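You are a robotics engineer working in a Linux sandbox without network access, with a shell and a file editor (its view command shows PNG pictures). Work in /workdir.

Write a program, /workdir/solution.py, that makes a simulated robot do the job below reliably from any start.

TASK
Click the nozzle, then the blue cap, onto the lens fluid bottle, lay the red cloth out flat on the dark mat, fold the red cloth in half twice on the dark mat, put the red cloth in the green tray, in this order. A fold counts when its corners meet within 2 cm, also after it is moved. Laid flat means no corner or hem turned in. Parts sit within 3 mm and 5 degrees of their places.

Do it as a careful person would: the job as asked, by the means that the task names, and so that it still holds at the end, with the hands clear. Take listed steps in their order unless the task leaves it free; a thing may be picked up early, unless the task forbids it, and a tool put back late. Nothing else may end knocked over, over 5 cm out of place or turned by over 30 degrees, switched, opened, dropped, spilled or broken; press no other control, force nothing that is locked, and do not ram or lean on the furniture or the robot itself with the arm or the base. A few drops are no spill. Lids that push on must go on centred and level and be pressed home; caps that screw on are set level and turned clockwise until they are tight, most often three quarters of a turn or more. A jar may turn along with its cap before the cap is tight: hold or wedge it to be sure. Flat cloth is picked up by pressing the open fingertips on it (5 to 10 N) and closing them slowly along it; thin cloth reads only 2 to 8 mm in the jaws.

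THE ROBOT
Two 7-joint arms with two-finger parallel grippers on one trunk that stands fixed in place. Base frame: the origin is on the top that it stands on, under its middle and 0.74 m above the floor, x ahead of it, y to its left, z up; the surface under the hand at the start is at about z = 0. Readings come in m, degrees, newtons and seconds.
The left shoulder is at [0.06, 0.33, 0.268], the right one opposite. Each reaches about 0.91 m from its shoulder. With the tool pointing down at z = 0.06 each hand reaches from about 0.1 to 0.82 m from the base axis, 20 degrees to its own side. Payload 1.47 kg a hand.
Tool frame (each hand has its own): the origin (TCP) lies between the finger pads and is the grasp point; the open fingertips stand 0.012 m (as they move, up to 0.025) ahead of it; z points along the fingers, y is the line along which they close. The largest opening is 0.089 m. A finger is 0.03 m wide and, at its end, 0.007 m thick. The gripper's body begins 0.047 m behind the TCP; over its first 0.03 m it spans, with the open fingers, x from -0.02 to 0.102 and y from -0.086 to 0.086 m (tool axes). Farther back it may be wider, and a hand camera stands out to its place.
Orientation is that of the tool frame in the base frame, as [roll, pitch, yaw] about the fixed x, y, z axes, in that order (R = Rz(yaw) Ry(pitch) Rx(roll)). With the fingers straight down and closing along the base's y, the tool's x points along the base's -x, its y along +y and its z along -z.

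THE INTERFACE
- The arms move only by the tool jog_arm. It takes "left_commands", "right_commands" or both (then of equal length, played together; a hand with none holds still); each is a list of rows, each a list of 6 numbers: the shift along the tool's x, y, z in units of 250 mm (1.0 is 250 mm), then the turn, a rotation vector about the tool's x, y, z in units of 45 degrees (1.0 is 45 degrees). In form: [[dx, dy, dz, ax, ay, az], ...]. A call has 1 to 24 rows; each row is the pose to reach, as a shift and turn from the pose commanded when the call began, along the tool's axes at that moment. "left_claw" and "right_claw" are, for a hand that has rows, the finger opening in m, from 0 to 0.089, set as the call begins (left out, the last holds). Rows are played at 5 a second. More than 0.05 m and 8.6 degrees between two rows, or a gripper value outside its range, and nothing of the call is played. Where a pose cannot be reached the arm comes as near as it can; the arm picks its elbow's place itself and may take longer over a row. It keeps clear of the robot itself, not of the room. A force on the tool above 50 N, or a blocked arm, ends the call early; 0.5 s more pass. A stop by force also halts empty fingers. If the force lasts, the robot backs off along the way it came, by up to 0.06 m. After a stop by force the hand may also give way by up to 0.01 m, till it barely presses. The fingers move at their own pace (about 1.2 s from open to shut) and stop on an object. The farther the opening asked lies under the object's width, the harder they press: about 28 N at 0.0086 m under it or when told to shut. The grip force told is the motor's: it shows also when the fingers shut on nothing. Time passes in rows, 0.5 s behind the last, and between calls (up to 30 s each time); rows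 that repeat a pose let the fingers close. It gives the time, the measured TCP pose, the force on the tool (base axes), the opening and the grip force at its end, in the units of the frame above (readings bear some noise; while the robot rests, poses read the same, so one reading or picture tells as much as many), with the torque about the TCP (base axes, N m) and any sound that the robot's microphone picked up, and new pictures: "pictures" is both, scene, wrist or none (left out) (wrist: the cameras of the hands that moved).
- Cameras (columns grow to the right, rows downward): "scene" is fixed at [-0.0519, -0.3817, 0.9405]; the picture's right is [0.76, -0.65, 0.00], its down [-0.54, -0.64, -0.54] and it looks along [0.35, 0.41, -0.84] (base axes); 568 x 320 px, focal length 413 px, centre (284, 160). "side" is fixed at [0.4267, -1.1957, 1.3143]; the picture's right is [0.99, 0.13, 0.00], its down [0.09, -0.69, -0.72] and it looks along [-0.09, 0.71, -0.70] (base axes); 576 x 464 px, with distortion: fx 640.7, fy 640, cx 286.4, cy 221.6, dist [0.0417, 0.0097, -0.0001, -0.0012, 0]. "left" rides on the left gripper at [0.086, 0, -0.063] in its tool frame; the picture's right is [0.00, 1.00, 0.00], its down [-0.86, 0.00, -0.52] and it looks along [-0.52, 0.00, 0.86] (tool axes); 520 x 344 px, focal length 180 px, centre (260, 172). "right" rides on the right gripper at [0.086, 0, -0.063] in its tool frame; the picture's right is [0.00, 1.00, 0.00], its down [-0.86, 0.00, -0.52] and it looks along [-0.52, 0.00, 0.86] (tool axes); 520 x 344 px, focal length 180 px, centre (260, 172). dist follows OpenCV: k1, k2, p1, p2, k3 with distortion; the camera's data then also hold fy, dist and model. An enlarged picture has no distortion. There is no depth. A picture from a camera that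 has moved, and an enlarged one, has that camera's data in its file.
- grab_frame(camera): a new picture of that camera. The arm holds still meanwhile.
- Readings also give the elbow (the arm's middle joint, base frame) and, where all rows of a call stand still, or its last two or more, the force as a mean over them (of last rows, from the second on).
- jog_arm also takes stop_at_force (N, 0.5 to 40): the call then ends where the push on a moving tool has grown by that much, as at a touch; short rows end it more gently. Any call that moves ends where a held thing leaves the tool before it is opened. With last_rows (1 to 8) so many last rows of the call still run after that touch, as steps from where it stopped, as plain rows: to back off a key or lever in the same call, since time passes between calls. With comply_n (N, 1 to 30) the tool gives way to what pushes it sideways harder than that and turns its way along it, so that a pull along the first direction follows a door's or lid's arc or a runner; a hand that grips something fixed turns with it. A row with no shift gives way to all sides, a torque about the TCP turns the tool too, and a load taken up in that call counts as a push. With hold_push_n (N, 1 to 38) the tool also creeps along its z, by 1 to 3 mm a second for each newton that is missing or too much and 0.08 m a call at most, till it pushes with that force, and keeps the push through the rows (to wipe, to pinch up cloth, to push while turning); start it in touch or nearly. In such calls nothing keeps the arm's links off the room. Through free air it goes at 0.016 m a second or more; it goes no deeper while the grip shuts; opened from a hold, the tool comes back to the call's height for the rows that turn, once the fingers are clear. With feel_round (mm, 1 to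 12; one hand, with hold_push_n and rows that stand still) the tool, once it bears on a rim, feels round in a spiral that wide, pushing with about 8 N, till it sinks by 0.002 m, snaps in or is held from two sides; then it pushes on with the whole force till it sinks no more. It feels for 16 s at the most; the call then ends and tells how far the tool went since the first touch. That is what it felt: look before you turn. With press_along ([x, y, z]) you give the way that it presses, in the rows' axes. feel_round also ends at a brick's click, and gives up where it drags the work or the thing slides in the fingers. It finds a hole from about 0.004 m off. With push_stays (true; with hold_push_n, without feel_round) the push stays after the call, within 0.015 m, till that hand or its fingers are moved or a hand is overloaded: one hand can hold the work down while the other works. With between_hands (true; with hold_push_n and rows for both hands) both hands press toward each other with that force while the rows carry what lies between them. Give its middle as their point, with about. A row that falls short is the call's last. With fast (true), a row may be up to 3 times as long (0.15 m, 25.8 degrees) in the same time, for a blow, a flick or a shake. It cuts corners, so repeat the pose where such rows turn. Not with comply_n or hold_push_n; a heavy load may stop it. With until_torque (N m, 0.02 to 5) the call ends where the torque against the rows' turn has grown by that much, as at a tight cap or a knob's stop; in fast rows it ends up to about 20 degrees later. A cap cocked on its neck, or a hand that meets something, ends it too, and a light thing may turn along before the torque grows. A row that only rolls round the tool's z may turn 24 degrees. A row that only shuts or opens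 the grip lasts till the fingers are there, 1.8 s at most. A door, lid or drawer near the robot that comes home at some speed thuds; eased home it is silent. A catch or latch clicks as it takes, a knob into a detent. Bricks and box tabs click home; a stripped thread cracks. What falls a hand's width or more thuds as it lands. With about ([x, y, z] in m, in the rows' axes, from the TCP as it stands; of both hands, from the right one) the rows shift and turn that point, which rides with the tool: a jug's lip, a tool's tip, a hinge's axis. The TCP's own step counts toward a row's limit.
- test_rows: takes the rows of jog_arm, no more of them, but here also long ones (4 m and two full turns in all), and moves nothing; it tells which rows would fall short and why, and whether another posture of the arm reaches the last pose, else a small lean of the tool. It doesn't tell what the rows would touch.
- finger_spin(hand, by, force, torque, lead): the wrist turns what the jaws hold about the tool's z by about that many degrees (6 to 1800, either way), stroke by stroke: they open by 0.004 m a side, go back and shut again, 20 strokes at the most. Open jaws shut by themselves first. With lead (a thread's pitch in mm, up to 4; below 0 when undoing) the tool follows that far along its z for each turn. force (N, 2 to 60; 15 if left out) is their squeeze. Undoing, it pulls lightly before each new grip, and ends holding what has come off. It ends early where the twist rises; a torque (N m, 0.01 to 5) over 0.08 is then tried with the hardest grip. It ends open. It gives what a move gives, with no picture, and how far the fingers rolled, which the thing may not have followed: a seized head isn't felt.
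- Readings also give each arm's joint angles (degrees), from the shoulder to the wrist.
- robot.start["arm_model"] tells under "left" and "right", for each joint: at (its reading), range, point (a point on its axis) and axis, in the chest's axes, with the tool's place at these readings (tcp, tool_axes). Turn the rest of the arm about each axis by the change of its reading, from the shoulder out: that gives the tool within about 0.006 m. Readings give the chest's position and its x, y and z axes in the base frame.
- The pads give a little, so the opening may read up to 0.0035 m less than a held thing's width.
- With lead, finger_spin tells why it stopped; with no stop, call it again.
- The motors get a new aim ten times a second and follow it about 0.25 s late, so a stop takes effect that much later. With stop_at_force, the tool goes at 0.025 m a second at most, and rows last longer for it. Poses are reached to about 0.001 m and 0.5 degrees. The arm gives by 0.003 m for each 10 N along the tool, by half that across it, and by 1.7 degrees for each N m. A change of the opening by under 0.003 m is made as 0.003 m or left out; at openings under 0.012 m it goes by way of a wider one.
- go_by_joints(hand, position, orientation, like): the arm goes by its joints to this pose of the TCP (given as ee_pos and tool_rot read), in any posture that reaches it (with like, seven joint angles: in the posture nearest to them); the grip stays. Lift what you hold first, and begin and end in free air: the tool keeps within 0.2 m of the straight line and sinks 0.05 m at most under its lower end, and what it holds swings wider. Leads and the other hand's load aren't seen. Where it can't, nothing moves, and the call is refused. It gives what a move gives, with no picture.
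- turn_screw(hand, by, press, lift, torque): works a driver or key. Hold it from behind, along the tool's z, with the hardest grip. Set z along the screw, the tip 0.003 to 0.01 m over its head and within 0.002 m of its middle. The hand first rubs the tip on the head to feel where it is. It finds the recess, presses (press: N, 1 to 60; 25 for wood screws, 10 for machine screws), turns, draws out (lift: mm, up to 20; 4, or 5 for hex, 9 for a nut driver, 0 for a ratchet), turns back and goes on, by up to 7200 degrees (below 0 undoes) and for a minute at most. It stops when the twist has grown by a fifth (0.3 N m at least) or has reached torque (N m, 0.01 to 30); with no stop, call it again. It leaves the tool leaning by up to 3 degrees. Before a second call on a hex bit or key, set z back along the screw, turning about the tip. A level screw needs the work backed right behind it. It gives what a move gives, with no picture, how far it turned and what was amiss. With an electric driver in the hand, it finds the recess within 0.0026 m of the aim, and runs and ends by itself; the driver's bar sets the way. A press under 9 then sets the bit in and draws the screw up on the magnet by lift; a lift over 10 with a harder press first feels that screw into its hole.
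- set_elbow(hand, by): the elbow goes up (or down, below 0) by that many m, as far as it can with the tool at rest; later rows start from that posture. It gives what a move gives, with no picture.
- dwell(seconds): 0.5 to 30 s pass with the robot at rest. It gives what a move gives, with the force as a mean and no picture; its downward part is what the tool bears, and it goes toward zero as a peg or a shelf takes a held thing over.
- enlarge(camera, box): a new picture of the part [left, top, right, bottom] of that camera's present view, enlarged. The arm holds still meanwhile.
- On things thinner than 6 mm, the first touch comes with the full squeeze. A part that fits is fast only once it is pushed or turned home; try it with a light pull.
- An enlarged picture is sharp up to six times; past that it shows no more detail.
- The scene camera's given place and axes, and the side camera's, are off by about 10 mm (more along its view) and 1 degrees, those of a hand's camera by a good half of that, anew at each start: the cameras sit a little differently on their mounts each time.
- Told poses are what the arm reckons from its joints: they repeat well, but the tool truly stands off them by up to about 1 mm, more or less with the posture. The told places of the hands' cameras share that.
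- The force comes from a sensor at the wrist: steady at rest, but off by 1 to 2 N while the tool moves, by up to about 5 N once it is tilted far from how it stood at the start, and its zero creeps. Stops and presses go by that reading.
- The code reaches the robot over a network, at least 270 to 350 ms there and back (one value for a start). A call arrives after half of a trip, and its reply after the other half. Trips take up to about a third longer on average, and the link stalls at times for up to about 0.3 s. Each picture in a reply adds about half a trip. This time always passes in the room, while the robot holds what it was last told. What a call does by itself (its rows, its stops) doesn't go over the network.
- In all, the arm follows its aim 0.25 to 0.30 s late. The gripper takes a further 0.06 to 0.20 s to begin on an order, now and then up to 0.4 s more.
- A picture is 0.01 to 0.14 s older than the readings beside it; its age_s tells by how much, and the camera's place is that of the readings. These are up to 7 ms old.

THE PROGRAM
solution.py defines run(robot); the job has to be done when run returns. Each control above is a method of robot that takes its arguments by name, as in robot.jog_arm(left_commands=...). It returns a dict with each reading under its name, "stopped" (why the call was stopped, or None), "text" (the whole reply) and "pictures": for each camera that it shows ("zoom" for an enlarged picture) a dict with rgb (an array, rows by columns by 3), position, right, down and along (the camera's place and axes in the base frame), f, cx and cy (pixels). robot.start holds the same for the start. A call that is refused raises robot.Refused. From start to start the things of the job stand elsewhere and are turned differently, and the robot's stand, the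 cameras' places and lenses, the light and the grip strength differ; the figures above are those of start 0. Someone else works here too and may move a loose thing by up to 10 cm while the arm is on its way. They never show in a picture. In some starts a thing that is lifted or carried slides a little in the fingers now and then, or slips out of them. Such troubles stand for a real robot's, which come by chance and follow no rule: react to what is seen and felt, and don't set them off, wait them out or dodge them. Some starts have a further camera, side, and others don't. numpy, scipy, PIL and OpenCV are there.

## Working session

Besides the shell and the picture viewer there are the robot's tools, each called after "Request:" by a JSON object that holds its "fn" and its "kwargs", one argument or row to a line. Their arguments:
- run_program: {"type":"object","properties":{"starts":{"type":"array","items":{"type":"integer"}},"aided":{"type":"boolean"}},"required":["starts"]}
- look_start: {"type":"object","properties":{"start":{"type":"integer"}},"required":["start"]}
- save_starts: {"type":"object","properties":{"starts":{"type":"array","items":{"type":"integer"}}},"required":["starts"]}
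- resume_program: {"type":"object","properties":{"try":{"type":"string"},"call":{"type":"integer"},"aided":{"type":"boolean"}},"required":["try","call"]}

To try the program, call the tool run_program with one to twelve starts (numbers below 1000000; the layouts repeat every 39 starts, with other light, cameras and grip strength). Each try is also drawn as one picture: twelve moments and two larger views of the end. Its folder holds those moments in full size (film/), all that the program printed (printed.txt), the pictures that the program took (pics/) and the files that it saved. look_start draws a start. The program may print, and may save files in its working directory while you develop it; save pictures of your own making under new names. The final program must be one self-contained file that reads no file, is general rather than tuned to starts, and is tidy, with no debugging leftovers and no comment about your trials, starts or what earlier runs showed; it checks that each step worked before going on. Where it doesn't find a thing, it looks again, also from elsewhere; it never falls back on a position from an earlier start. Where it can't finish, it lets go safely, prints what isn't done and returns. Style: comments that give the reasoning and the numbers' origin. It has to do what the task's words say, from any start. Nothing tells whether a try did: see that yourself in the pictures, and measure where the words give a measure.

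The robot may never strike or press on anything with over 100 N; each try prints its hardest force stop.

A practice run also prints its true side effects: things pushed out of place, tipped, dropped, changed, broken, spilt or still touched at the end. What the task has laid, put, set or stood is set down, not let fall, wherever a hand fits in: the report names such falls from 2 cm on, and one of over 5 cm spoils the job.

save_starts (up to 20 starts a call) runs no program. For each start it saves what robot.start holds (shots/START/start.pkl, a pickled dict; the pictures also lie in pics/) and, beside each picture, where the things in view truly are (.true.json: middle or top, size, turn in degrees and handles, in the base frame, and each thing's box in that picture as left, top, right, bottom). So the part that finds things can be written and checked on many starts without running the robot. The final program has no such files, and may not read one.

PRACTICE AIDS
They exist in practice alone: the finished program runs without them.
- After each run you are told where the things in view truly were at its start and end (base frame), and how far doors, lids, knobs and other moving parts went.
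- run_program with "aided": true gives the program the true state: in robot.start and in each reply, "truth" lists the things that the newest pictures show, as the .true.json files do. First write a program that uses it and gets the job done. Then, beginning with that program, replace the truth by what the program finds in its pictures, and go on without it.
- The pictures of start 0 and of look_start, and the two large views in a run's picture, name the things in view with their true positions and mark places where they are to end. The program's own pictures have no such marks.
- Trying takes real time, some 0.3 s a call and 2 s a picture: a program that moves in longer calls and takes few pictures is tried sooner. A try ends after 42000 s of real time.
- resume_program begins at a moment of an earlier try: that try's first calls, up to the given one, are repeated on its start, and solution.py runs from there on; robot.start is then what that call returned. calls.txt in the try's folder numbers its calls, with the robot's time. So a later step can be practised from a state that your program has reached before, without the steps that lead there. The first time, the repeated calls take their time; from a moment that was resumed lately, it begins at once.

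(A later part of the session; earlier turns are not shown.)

View /workdir/views/s.png

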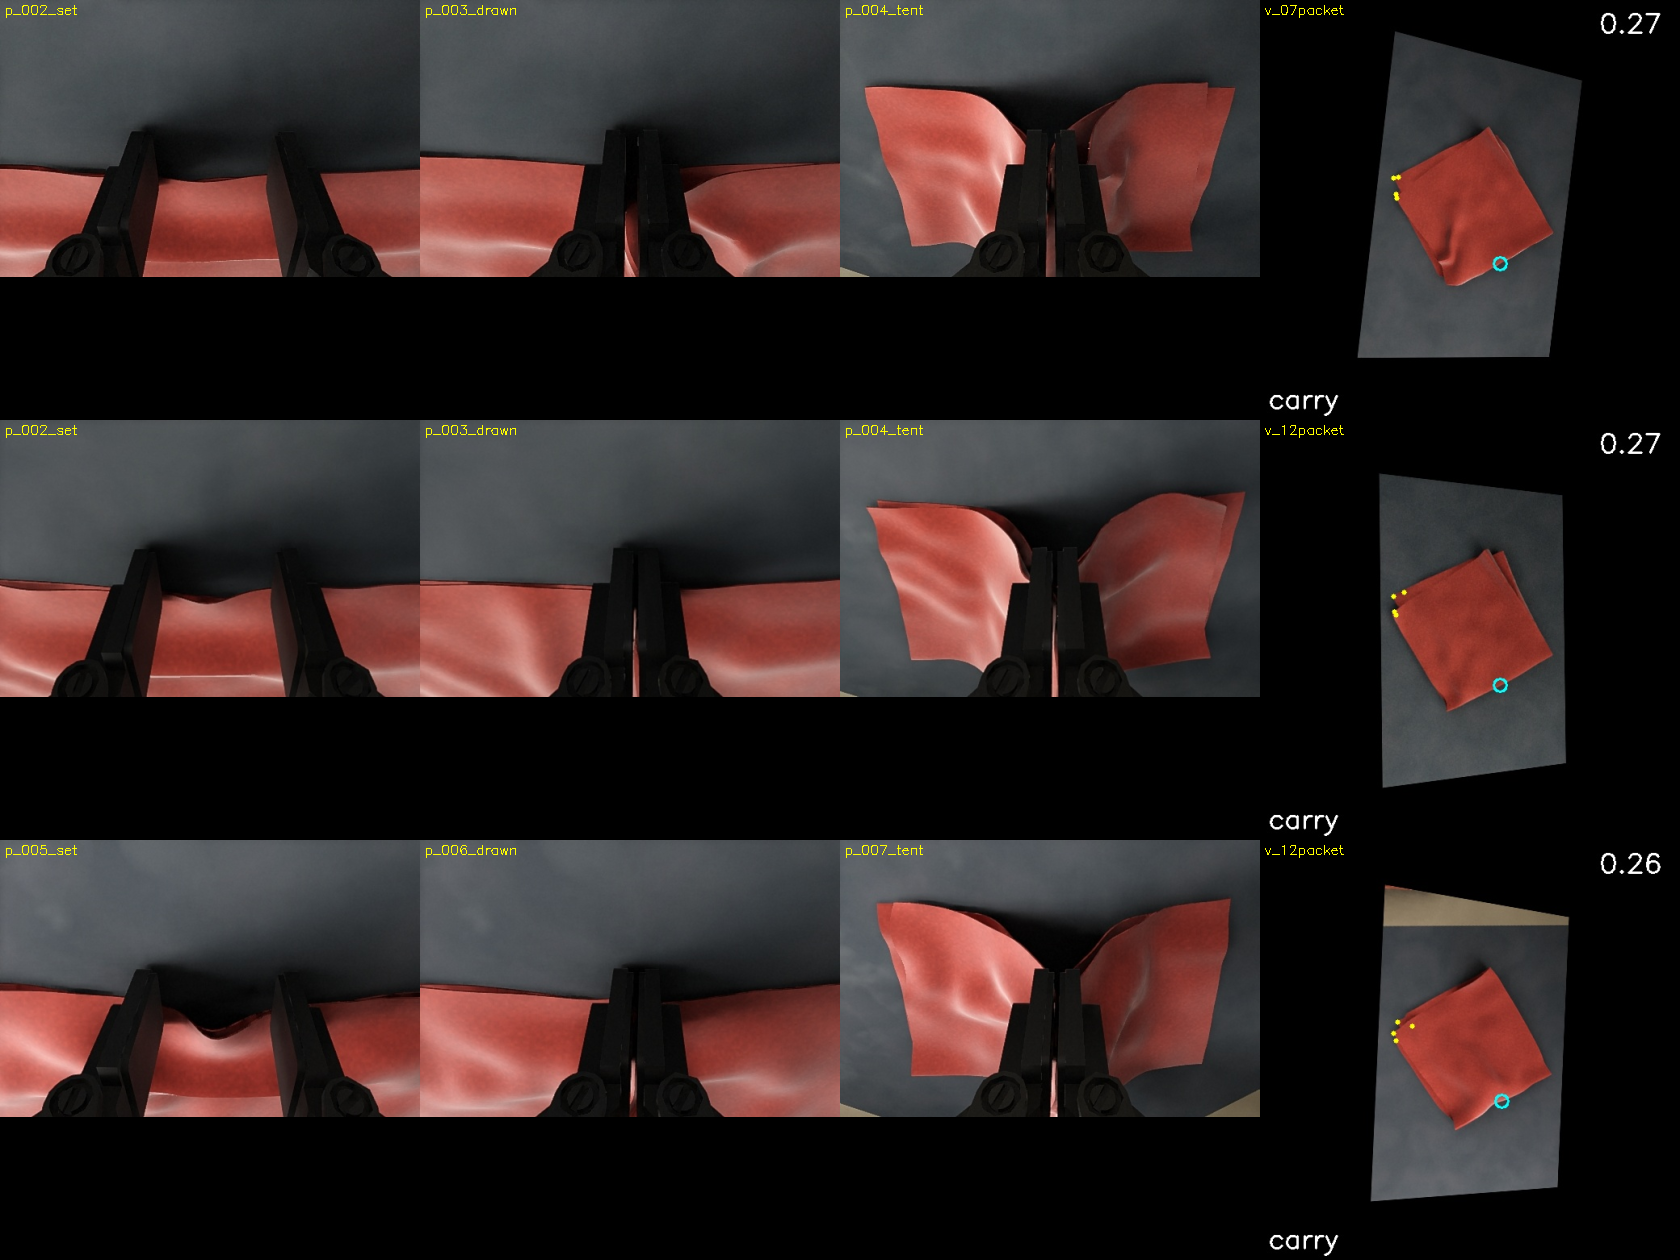

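```bash
cd /workdir && ls && cat build.sh && wc -l dev/*.py
```

```text
__pycache__
build.sh
dev
pics
queue.txt
runs
shots
solution.py
start0
tools
views
#!/bin/sh
cd /workdir; f=""; for p in "$@"; do f="$f dev/$p.py"; done; cat $f > solution.py; python3 -m py_compile solution.py
    37 dev/aid.py
    13 dev/aid2.py
    33 dev/aid3.py
   347 dev/assemble.py
   344 dev/assemble_v4.py
   147 dev/bench.py
   126 dev/bench_v4.py
   207 dev/cloth.py
   176 dev/cloth_v2.py
   184 dev/cloth_v3.py
   179 dev/cloth_v4.py
   208 dev/cloth_v5.py
   213 dev/cloth_v6.py
   138 dev/clothsee.py
    40 dev/devtools.py
    23 dev/e1.py
    24 dev/e2.py
    24 dev/e3.py
    18 dev/e4.py
   370 dev/flatten.py
   284 dev/flatten_v2.py
   302 dev/flatten_v4.py
   319 dev/flatten_v5.py
   363 dev/flatten_v6.py
   248 dev/fold.py
    86 dev/fold2x.py
   173 dev/fold_v2.py
   193 dev/fold_v3.py
   247 dev/fold_v4.py
   256 dev/fold_v5.py
   251 dev/fold_v6.py
   247 dev/fold_v7.py
   265 dev/fold_v8.py
    92 dev/lib0.py
   233 dev/motion.py
   215 dev/motion_v4.py
   410 dev/old_cloth.py
    34 dev/r10.py
    17 dev/r11.py
    46 dev/r12.py
     9 dev/r13.py
    26 dev/r14.py
    57 dev/r15.py
    48 dev/r16.py
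    34 dev/r17.py
    37 dev/r18.py
    42 dev/r19.py
    52 dev/r20.py
    78 dev/r21.py
     3 dev/r6.py
     9 dev/r7.py
    27 dev/r8.py
    43 dev/r9.py
    21 dev/res.py
    77 dev/space.py
    75 dev/space_v4.py
   137 dev/things.py
   226 dev/vision.py
    37 dev/x1.py
    18 dev/x2.py
    34 dev/x3.py
    56 dev/x4.py
   133 dev/x5.py
   110 dev/x6.py
    69 dev/x7.py
    34 dev/xbase.py
  8624 total
```

```bash
cd /workdir && cat dev/motion.py dev/cloth.py
```

```text
import collections
import itertools
import re

import cv2
import numpy as np
from scipy import ndimage, optimize
from scipy.spatial.transform import Rotation

HANDS = ("left", "right")
OTHER = {"left": "right", "right": "left"}
SHOULDER = {"left": np.array([0.06, 0.33, 0.268]), "right": np.array([0.06, -0.33, 0.268])}
ROW_TIME = 0.2      # rows are played at 5 a second
MAX_ROWS = 24       # rows in one call
OPEN = 0.089        # largest opening of the jaws


class Failed(Exception):
    """A step did not work; the message says which."""


class Setback(Exception):
    """A move on the cloth went amiss; the hands are free again, and it can be tried anew."""


def unit(v):
    v = np.asarray(v, float)
    return v / max(np.linalg.norm(v), 1e-12)


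def dist(a, b):
    return float(np.linalg.norm(np.subtract(a, b)))


def azimuth(v):
    return float(np.degrees(np.arctan2(v[1], v[0])))


def heading(degrees):
    return np.array([np.cos(np.radians(degrees)), np.sin(np.radians(degrees))])


def left_of(v):
    return np.array([-v[1], v[0]])


def wrap(degrees, period=360.0):
    return (degrees + period / 2) % period - period / 2


class Pose:
    """A pose of the tool: the TCP, the azimuth of the camera's side (yaw), and a lean.

    The yaw is not wrapped, so it also says which way round the wrist has to turn. The lean is a
    level vector, in degrees, toward which the fingers point away from straight down.
    """

    def __init__(self, xy, z, yaw, lean=(0.0, 0.0)):
        self.p = np.array([xy[0], xy[1], z], float)
        self.yaw = float(yaw)
        self.lean = np.array(lean, float)

    @property
    def xy(self):
        return self.p[:2]

    @property
    def z(self):
        return self.p[2]

    @property
    def R(self):
        tip = Rotation.from_rotvec([self.lean[1], -self.lean[0], 0.0], degrees=True)
        return (tip * Rotation.from_euler("xyz", [180, 0, self.yaw], degrees=True)).as_matrix()

    @staticmethod
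    def from_matrix(p, R, yaw_near):
        lean = unit(R[:2, 2]) * np.degrees(np.arccos(np.clip(-R[2, 2], -1, 1)))
        upright = Rotation.from_rotvec([-lean[1], lean[0], 0.0], degrees=True).as_matrix() @ R
        return Pose(p, p[2], yaw_near + wrap(azimuth(upright[:, 0]) - yaw_near), lean)

    def but(self, xy=None, z=None, yaw=None, lean=None):
        return Pose(self.xy if xy is None else xy, self.z if z is None else z,
                    self.yaw if yaw is None else yaw, self.lean if lean is None else lean)

    def toward(self, other, t):
        p = self.p + (other.p - self.p) * t
        return Pose(p, p[2], self.yaw + (other.yaw - self.yaw) * t,
                    self.lean + (other.lean - self.lean) * t)


def arm_azimuth(hand, xy):
    return azimuth(np.asarray(xy)[:2] - SHOULDER[hand][:2])


def arm_radius(hand, xy):
    return dist(np.asarray(xy)[:2], SHOULDER[hand][:2])


def wrist_yaw(hand, xy, yaw, period=360.0):
    """The equal of this yaw that leaves the last joint nearest the middle of its range."""
    middle = arm_azimuth(hand, xy)
    return middle + wrap(yaw - middle, period)


def stretch(hand, pose):
    """Distance from shoulder to wrist centre (arm model: 0.247 m up the tool, 0.076 m inward)."""
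    along = pose.R[:, 2]
    flange = pose.p - 0.247 * along - SHOULDER[hand]
    return float(np.linalg.norm(flange - 0.076 * unit(flange - along * (flange @ along))))


def within_reach(hand, pose):
    """The pose, leant outward or inward as far as the arm needs.

    By the arm model the wrist can be 0.135 to 0.649 m from the shoulder; these limits leave some bend.
    """
    outward = heading(arm_azimuth(hand, pose.xy)) * (1 if stretch(hand, pose) > 0.4 else -1)
    for lean in range(0, 70, 2):
        leant = pose.but(lean=pose.lean + outward * lean)
        if 0.155 < stretch(hand, leant) < 0.62:
            break
    return leant


class Arms:
    """The robot's two arms, moved in base coordinates."""

    def __init__(self, robot):
        self.robot = robot
        self.reading = robot.start
        self.aim = {hand: self.measured(hand) for hand in HANDS}
        self.pushed = set()
        self.snaps = 0

    def note(self, reply):
        if "left_ee_pos" in reply:
            self.reading = reply
            self.snaps += reply["text"].count("snap")
        return reply

    def measured(self, hand):
        p = np.array(self.reading[hand + "_ee_pos"], float)
        R = Rotation.from_euler("xyz", self.reading[hand + "_tool_rot"], degrees=True).as_matrix()
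        # The last joint tells which turn the wrist is on; the two arms are mirror images.
        joint = self.reading[hand + "_joint angles"][6]
        return Pose.from_matrix(p, R, arm_azimuth(hand, p) + (joint if hand == "left" else -joint))

    def opening(self, hand):
        return self.reading[hand + "_grip_width"]

    def force(self, hand):
        return np.array(self.reading[hand + "_contact_force"], float)

    def rows(self, hand, poses):
        p, R = self.aim[hand].p, self.aim[hand].R
        return [[*map(float, R.T @ (pose.p - p) / 0.25),
                 *map(float, Rotation.from_matrix(R.T @ pose.R).as_rotvec(degrees=True) / 45)]
                for pose in poses]

    def play(self, paths, claw=None, **options):
        """Play equally long lists of poses, one a row. True if they were all reached."""
        first = 0
        while first < len(next(iter(paths.values()))):
            call = dict(options)
            for hand, path in paths.items():
                call[hand + "_commands"] = self.rows(hand, path[first:first + MAX_ROWS])
                if claw is not None and first == 0:
                    call[hand + "_claw"] = float(claw)
            reply = self.note(self.robot.jog_arm(**call))
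            cut = bool(reply["stopped"]) or "out of reach" in reply["text"]
            for hand, path in paths.items():
                # A held push leaves the commanded pose deeper than the tool, by an untold amount;
                # the two agree again once the tool has been moved into free air.
                last = path[first:first + MAX_ROWS][-1]
                if "hold_push_n" in options:
                    self.pushed.add(hand)
                    last = self.measured(hand)
                elif hand in self.pushed and last.z > self.aim[hand].z + 0.01:
                    self.pushed.remove(hand)
                    last = self.measured(hand)
                self.aim[hand] = self.measured(hand) if cut else last
            # The robot also tells of a lost thing when fingers merely come off one; the grips are checked afterwards.
            lost = re.search(r"row (\d+) [^:]*: the held thing left", reply["text"])
            if lost:
                rest = {hand: path[first + int(lost[1]) - 1:] for hand, path in paths.items()}
                lead = self.paths({hand: path[0] for hand, path in rest.items()}, 0.15, 30)
                return self.play({hand: lead[hand] + rest[hand][1:] for hand in paths}, **options)
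            if cut:
                return False
            first += MAX_ROWS
        return True

    def paths(self, goals, speed, turn):
        """Rows that go through poses (a pose or a list for each hand) in straight lines, the hands in step."""
        paths = {hand: [self.aim[hand]] for hand in goals}
        for leg in zip(*(goal if isinstance(goal, list) else [goal] for goal in goals.values())):
            starts = [path[-1] for path in paths.values()]
            seconds = max(max(dist(a.p, b.p) / speed, (abs(a.yaw - b.yaw) + dist(a.lean, b.lean)) / turn)
                          for a, b in zip(starts, leg))
            count = max(1, int(np.ceil(seconds / ROW_TIME)))
            for path, a, b in zip(paths.values(), starts, leg):
                path += [a.toward(b, step / count) for step in range(1, count + 1)]
        return {hand: path[1:] for hand, path in paths.items()}

    def move(self, goals, speed=0.22, turn=40.0, rest=0, **options):
        """Go through poses at so many m and degrees a second, and rest for so many rows."""
        return self.play({hand: path + path[-1:] * rest for hand, path in self.paths(goals, speed, turn).items()}, **options)

    def can_go(self, goals):
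        """Whether the robot, by its own reckoning, could go through these poses from here."""
        reply = self.robot.test_rows(**{hand + "_commands": self.rows(hand, path) for hand, path in goals.items()})
        LOG("TEST", reply["text"][:230])  #DEV
        return "would fall short" not in reply["text"]

    def swing(self, hand, pose):
        """Go through free air by the joints, to the posture with the elbow straight up.

        Left to themselves over many moves, the elbows wander outward until they meet a wall.
        """
        side = 1 if hand == "right" else -1
        bearing, radius = arm_azimuth(hand, pose.xy), arm_radius(hand, pose.xy)
        # Shoulder, elbow and wrist pitch need only be rough; these hold for a hand held high.
        like = [side * bearing, 170 * (radius - 0.47), 0, 195 - 190 * radius, 0, 75, side * (bearing - pose.yaw)]
        turn = Rotation.from_matrix(pose.R).as_euler("xyz", degrees=True)
        reply = self.note(self.robot.go_by_joints(hand=hand, position=pose.p.tolist(), orientation=turn.tolist(),
                                                  like=[float(angle) for angle in like]))
        self.aim[hand] = self.measured(hand)
        self.pushed.discard(hand)
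        return not reply["stopped"]

    def stay(self, hands, rows=1, **options):
        return self.play({hand: [self.aim[hand]] * rows for hand in hands}, **options)

# The cloth bends in lengths of about 15 mm. Fingers set this far apart raise a sharp ridge even when
# they stand 7 mm off; from 50 mm a piece may wedge flat across the jaws, and at 34 mm none rises.
RIDGE = 0.043


def midpoint(poses):
    return (poses["left"].xy + poses["right"].xy) / 2


def bearing(poses):
    """Azimuth of the line from the right hand to the left."""
    return azimuth(poses["left"].xy - poses["right"].xy)


def width(poses):
    return dist(poses["left"].xy, poses["right"].xy)


def carried(poses, middle, z, turn=0.0, wider=0.0):
    """Two hands moved as one body: turned about their middle, which goes to a new place."""
    spin = np.array([heading(turn), left_of(heading(turn))]).T
    offsets = {hand: spin @ (pose.xy - midpoint(poses)) for hand, pose in poses.items()}
    return {hand: Pose(middle + offsets[hand] + unit(offsets[hand]) * wider / 2, z, pose.yaw + turn, spin @ pose.lean)
            for hand, pose in poses.items()}


def tipped(pose, lean, height):
    """The hand leant further about its fingertips, which go to this height."""
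    leant = pose.but(lean=pose.lean + lean)
    p = np.array([*(pose.p + FINGERTIP * pose.R[:, 2])[:2], height]) - FINGERTIP * leant.R[:, 2]
    return leant.but(xy=p, z=p[2])


def upright(poses):
    return {hand: pose.but(lean=(0, 0)) for hand, pose in poses.items()}


def eased(poses):
    """The poses, leant as far as the arms need to reach them and to keep clear of each other."""
    poses = {hand: within_reach(hand, pose) for hand, pose in poses.items()}
    if len(poses) < 2:
        return poses
    # It is the wrist of the arm that is stretched out the more that can keep back.
    hand = "right" if arm_radius("right", poses["right"].xy) > arm_radius("left", poses["left"].xy) - 0.15 else "left"
    pose, other = poses[hand], body(OTHER[hand], poses[OTHER[hand]])
    way = heading(arm_azimuth(hand, pose.xy) + (25 if hand == "right" else -10))
    for lean in range(0, 25, 3):
        leant = tipped(pose, way * lean, pose.z + FINGERTIP * pose.R[2, 2])
        if gap(other, body(hand, leant)) > (0.008 if hand == "right" else 0.025):
            break
    return {**poses, hand: leant}


def above(poses):
    """Where hands come to their grips and leave them: high over them, and close hands 6 cm farther apart."""
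    if len(poses) == 2:
        return eased(carried(poses, midpoint(poses), CLEAR, wider=np.clip(0.27 - width(poses), 0, 0.06)))
    return {hand: within_reach(hand, pose.but(z=CLEAR)) for hand, pose in poses.items()}


def by_hand(steps):
    """A list of steps, each with a pose for every hand at work, as a list of poses for each hand."""
    steps = [eased(step) for step in steps]
    return {hand: [step[hand] for step in steps] for hand in steps[0]}


def strain(poses):
    """A small cost for leaning and for wrists far from the middle of their range, in m of room."""
    return sum(np.linalg.norm(pose.lean) / 5000 + abs(pose.yaw - arm_azimuth(hand, pose.xy)) / 100000
               for hand, pose in poses.items())


class ClothWork:
    """What all work on the cloth needs: seeing it, pinching it and letting it go."""

    def __init__(self, bench):
        self.bench, self.room = bench, bench.room
        self.trail = []

    def view(self, tag=""):
        """The cloth's shape, from above and enlarged."""
        bench, mat = self.bench, self.room.mat
        around = self.room.things["cloth"]
        for turn in (20, -25, 70, 0):
            hand = "right" if around[1] < mat.middle[1] - 0.24 else "left"
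            yaw = arm_azimuth(hand, around) + (turn if hand == "left" else -turn)
            picture = bench.look(hand, around, 0.42, yaw)
            shape = find_cloth(picture, mat, around, 0.4, 0.002)
            if shape is None:
                around = mat.middle if hand == "right" else mat.middle - (0.1, 0.45)
                continue
            around = self.room.things["cloth"] = shape.middle
            if shape.whole:
                break
        if shape is None:
            raise Failed("the red cloth is nowhere in sight")
        picture = bench.close_up(hand, picture, at_height(shape.line, 0.002))
        shape = find_cloth(picture, mat, shape.middle, 0.26) or shape
        label(self, shape, picture, hand, tag)  #DEV
        return shape

    def hover(self, poses):
        """Bring the hands over their grips, first the one with the freer way; a hand with none waits aside."""
        bench, over = self.bench, above(poses)

        def room(hand):
            return gap(body(hand, over[hand]), body(OTHER[hand], bench.aim[OTHER[hand]]))

        for hand in HANDS:
            if hand not in poses or (len(poses) == 2 and max(map(room, HANDS)) < 0.08):
                bench.park(hand)
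        if not all(bench.go(hand, over[hand]) for hand in sorted(over, key=room, reverse=True)):
            raise Setback("a hand could not get over the cloth")

    def set_on(self, poses, opening, thickness=0.012):
        """Set the fingertips, opened so far, on the cloth."""
        low = {hand: pose.but(z=0.05) for hand, pose in poses.items()}
        self.bench.move(low, claw=opening, rest=1)
        if self.shortfall(low) > 0.008:
            self.withdraw(poses)
            raise Setback("a hand could not get down to the cloth")
        for hand, pose in poses.items():
            self.bench.touch(hand, pose, thickness)
        self.trail = [{hand: self.bench.aim[hand].but(z=0.05) for hand in HANDS}]

    def shortfall(self, poses):
        return max(dist(self.bench.aim[hand].p, pose.p) for hand, pose in poses.items())

    def carry(self, steps, **options):
        """Take the held cloth through these steps. If the arms can't, it goes back the way it came and is let go."""
        self.bench.move(by_hand(steps), **options)
        off = [self.shortfall(eased(step)) for step in steps]
        if off[-1] < 0.012:
            self.trail += steps
            return
        back = [{hand: step[hand] for hand in steps[0]} for step in self.trail + steps[:int(np.argmin(off))]][::-1]
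        self.bench.move(by_hand(back), speed=0.12)
        self.unpinch(list(steps[0]))
        raise Setback("the arms could not go all the way with the cloth")

    def nip(self, poses, opening, push, rows):
        """Set the open fingertips on the cloth, press for so many rows, and shut them; returns the hands that hold it."""
        self.set_on(poses, opening)
        if rows:
            self.bench.stay(poses, rows, hold_push_n=push)
        self.bench.stay(poses, 2, hold_push_n=push, claw=0.0055)
        return self.shut(poses)

    def pinch(self, poses):
        """Pinch up the top layer of cloth under each hand; returns the hands that hold it.

        Shut before the push has built up, the fingers take only the top layer. A hand that gets
        nothing tries once more: wider, firmer and a little farther in.
        """
        held = self.nip(poses, 0.045, 6, 0)
        empty = {hand: pose.but(xy=pose.xy + 0.007 * unit(self.room.things["cloth"] - pose.xy))
                 for hand, pose in poses.items() if hand not in held}
        if empty:
            self.nip(empty, 0.06, 9, 2)
        return self.holding(poses)

    def draw_in(self, poses, push, steps=3, start=RIDGE, stop=0.0055):
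        """Close the fingers in steps along the cloth, under a push that has built up before."""
        for opening in np.linspace(start, stop, steps + 1)[1:]:
            self.bench.move({hand: pose.but(z=self.bench.aim[hand].z) for hand, pose in poses.items()},
                            rest=1, hold_push_n=push, claw=opening)

    def shut(self, hands):
        self.bench.stay(hands, claw=0.0)
        self.bench.shift(hands, up=0.02, speed=0.1, rest=1)
        LOG("PINCH", [(h, self.bench.opening(h), self.bench.reading[h + "_grasp_force"]) for h in hands])  #DEV
        return self.holding(hands)

    def holding(self, hands):
        # One layer of cloth reads about 1 mm in the jaws.
        return [hand for hand in hands if self.bench.opening(hand) > 0.0006]

    def unpinch(self, hands, way=(0.0, 0.0), over=0.004, opening=0.055):
        """Open under a light push, the rear finger standing still: that draws the ridge out flat again."""
        bench, goals = self.bench, {}
        bench.move({hand: bench.aim[hand].but(z=FINGERTIP + over) for hand in hands}, speed=0.1)
        bench.stay(hands, 2, hold_push_n=5)
        for hand in hands:
            pose = bench.aim[hand]
            jaws = heading(pose.yaw + 90)
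            goals[hand] = pose.but(xy=pose.xy + jaws * 0.45 * opening * np.clip(1.6 * jaws @ way, -1, 1))
        bench.move(goals, speed=0.03, rest=2, claw=opening, hold_push_n=5)
        self.withdraw(hands)

    def withdraw(self, hands):
        self.bench.shift(hands, up=0.04, speed=0.1)
        self.bench.move(above({hand: self.bench.aim[hand] for hand in hands}), claw=OPEN)

    def grip_room(self, poses):
        """The least room that the hands have at these grips and on their way down to them."""
        room = self.room.margin(poses)
        return min(room, self.room.margin(above(poses)) + 0.005) if room > -0.01 else room

    def path_room(self, steps):
        """The least room that the hands, and the cloth that hangs between them, have along a path."""
        room = []
        for step in steps:
            line = np.linspace(step["left"].xy, step["right"].xy, 12)
            near = np.linalg.norm(line - self.room.things["bottle"], axis=1).min()
            room += [self.room.margin(eased(step)), near - 0.05 if step["left"].z < 0.35 else 1]
        return min(room)
```

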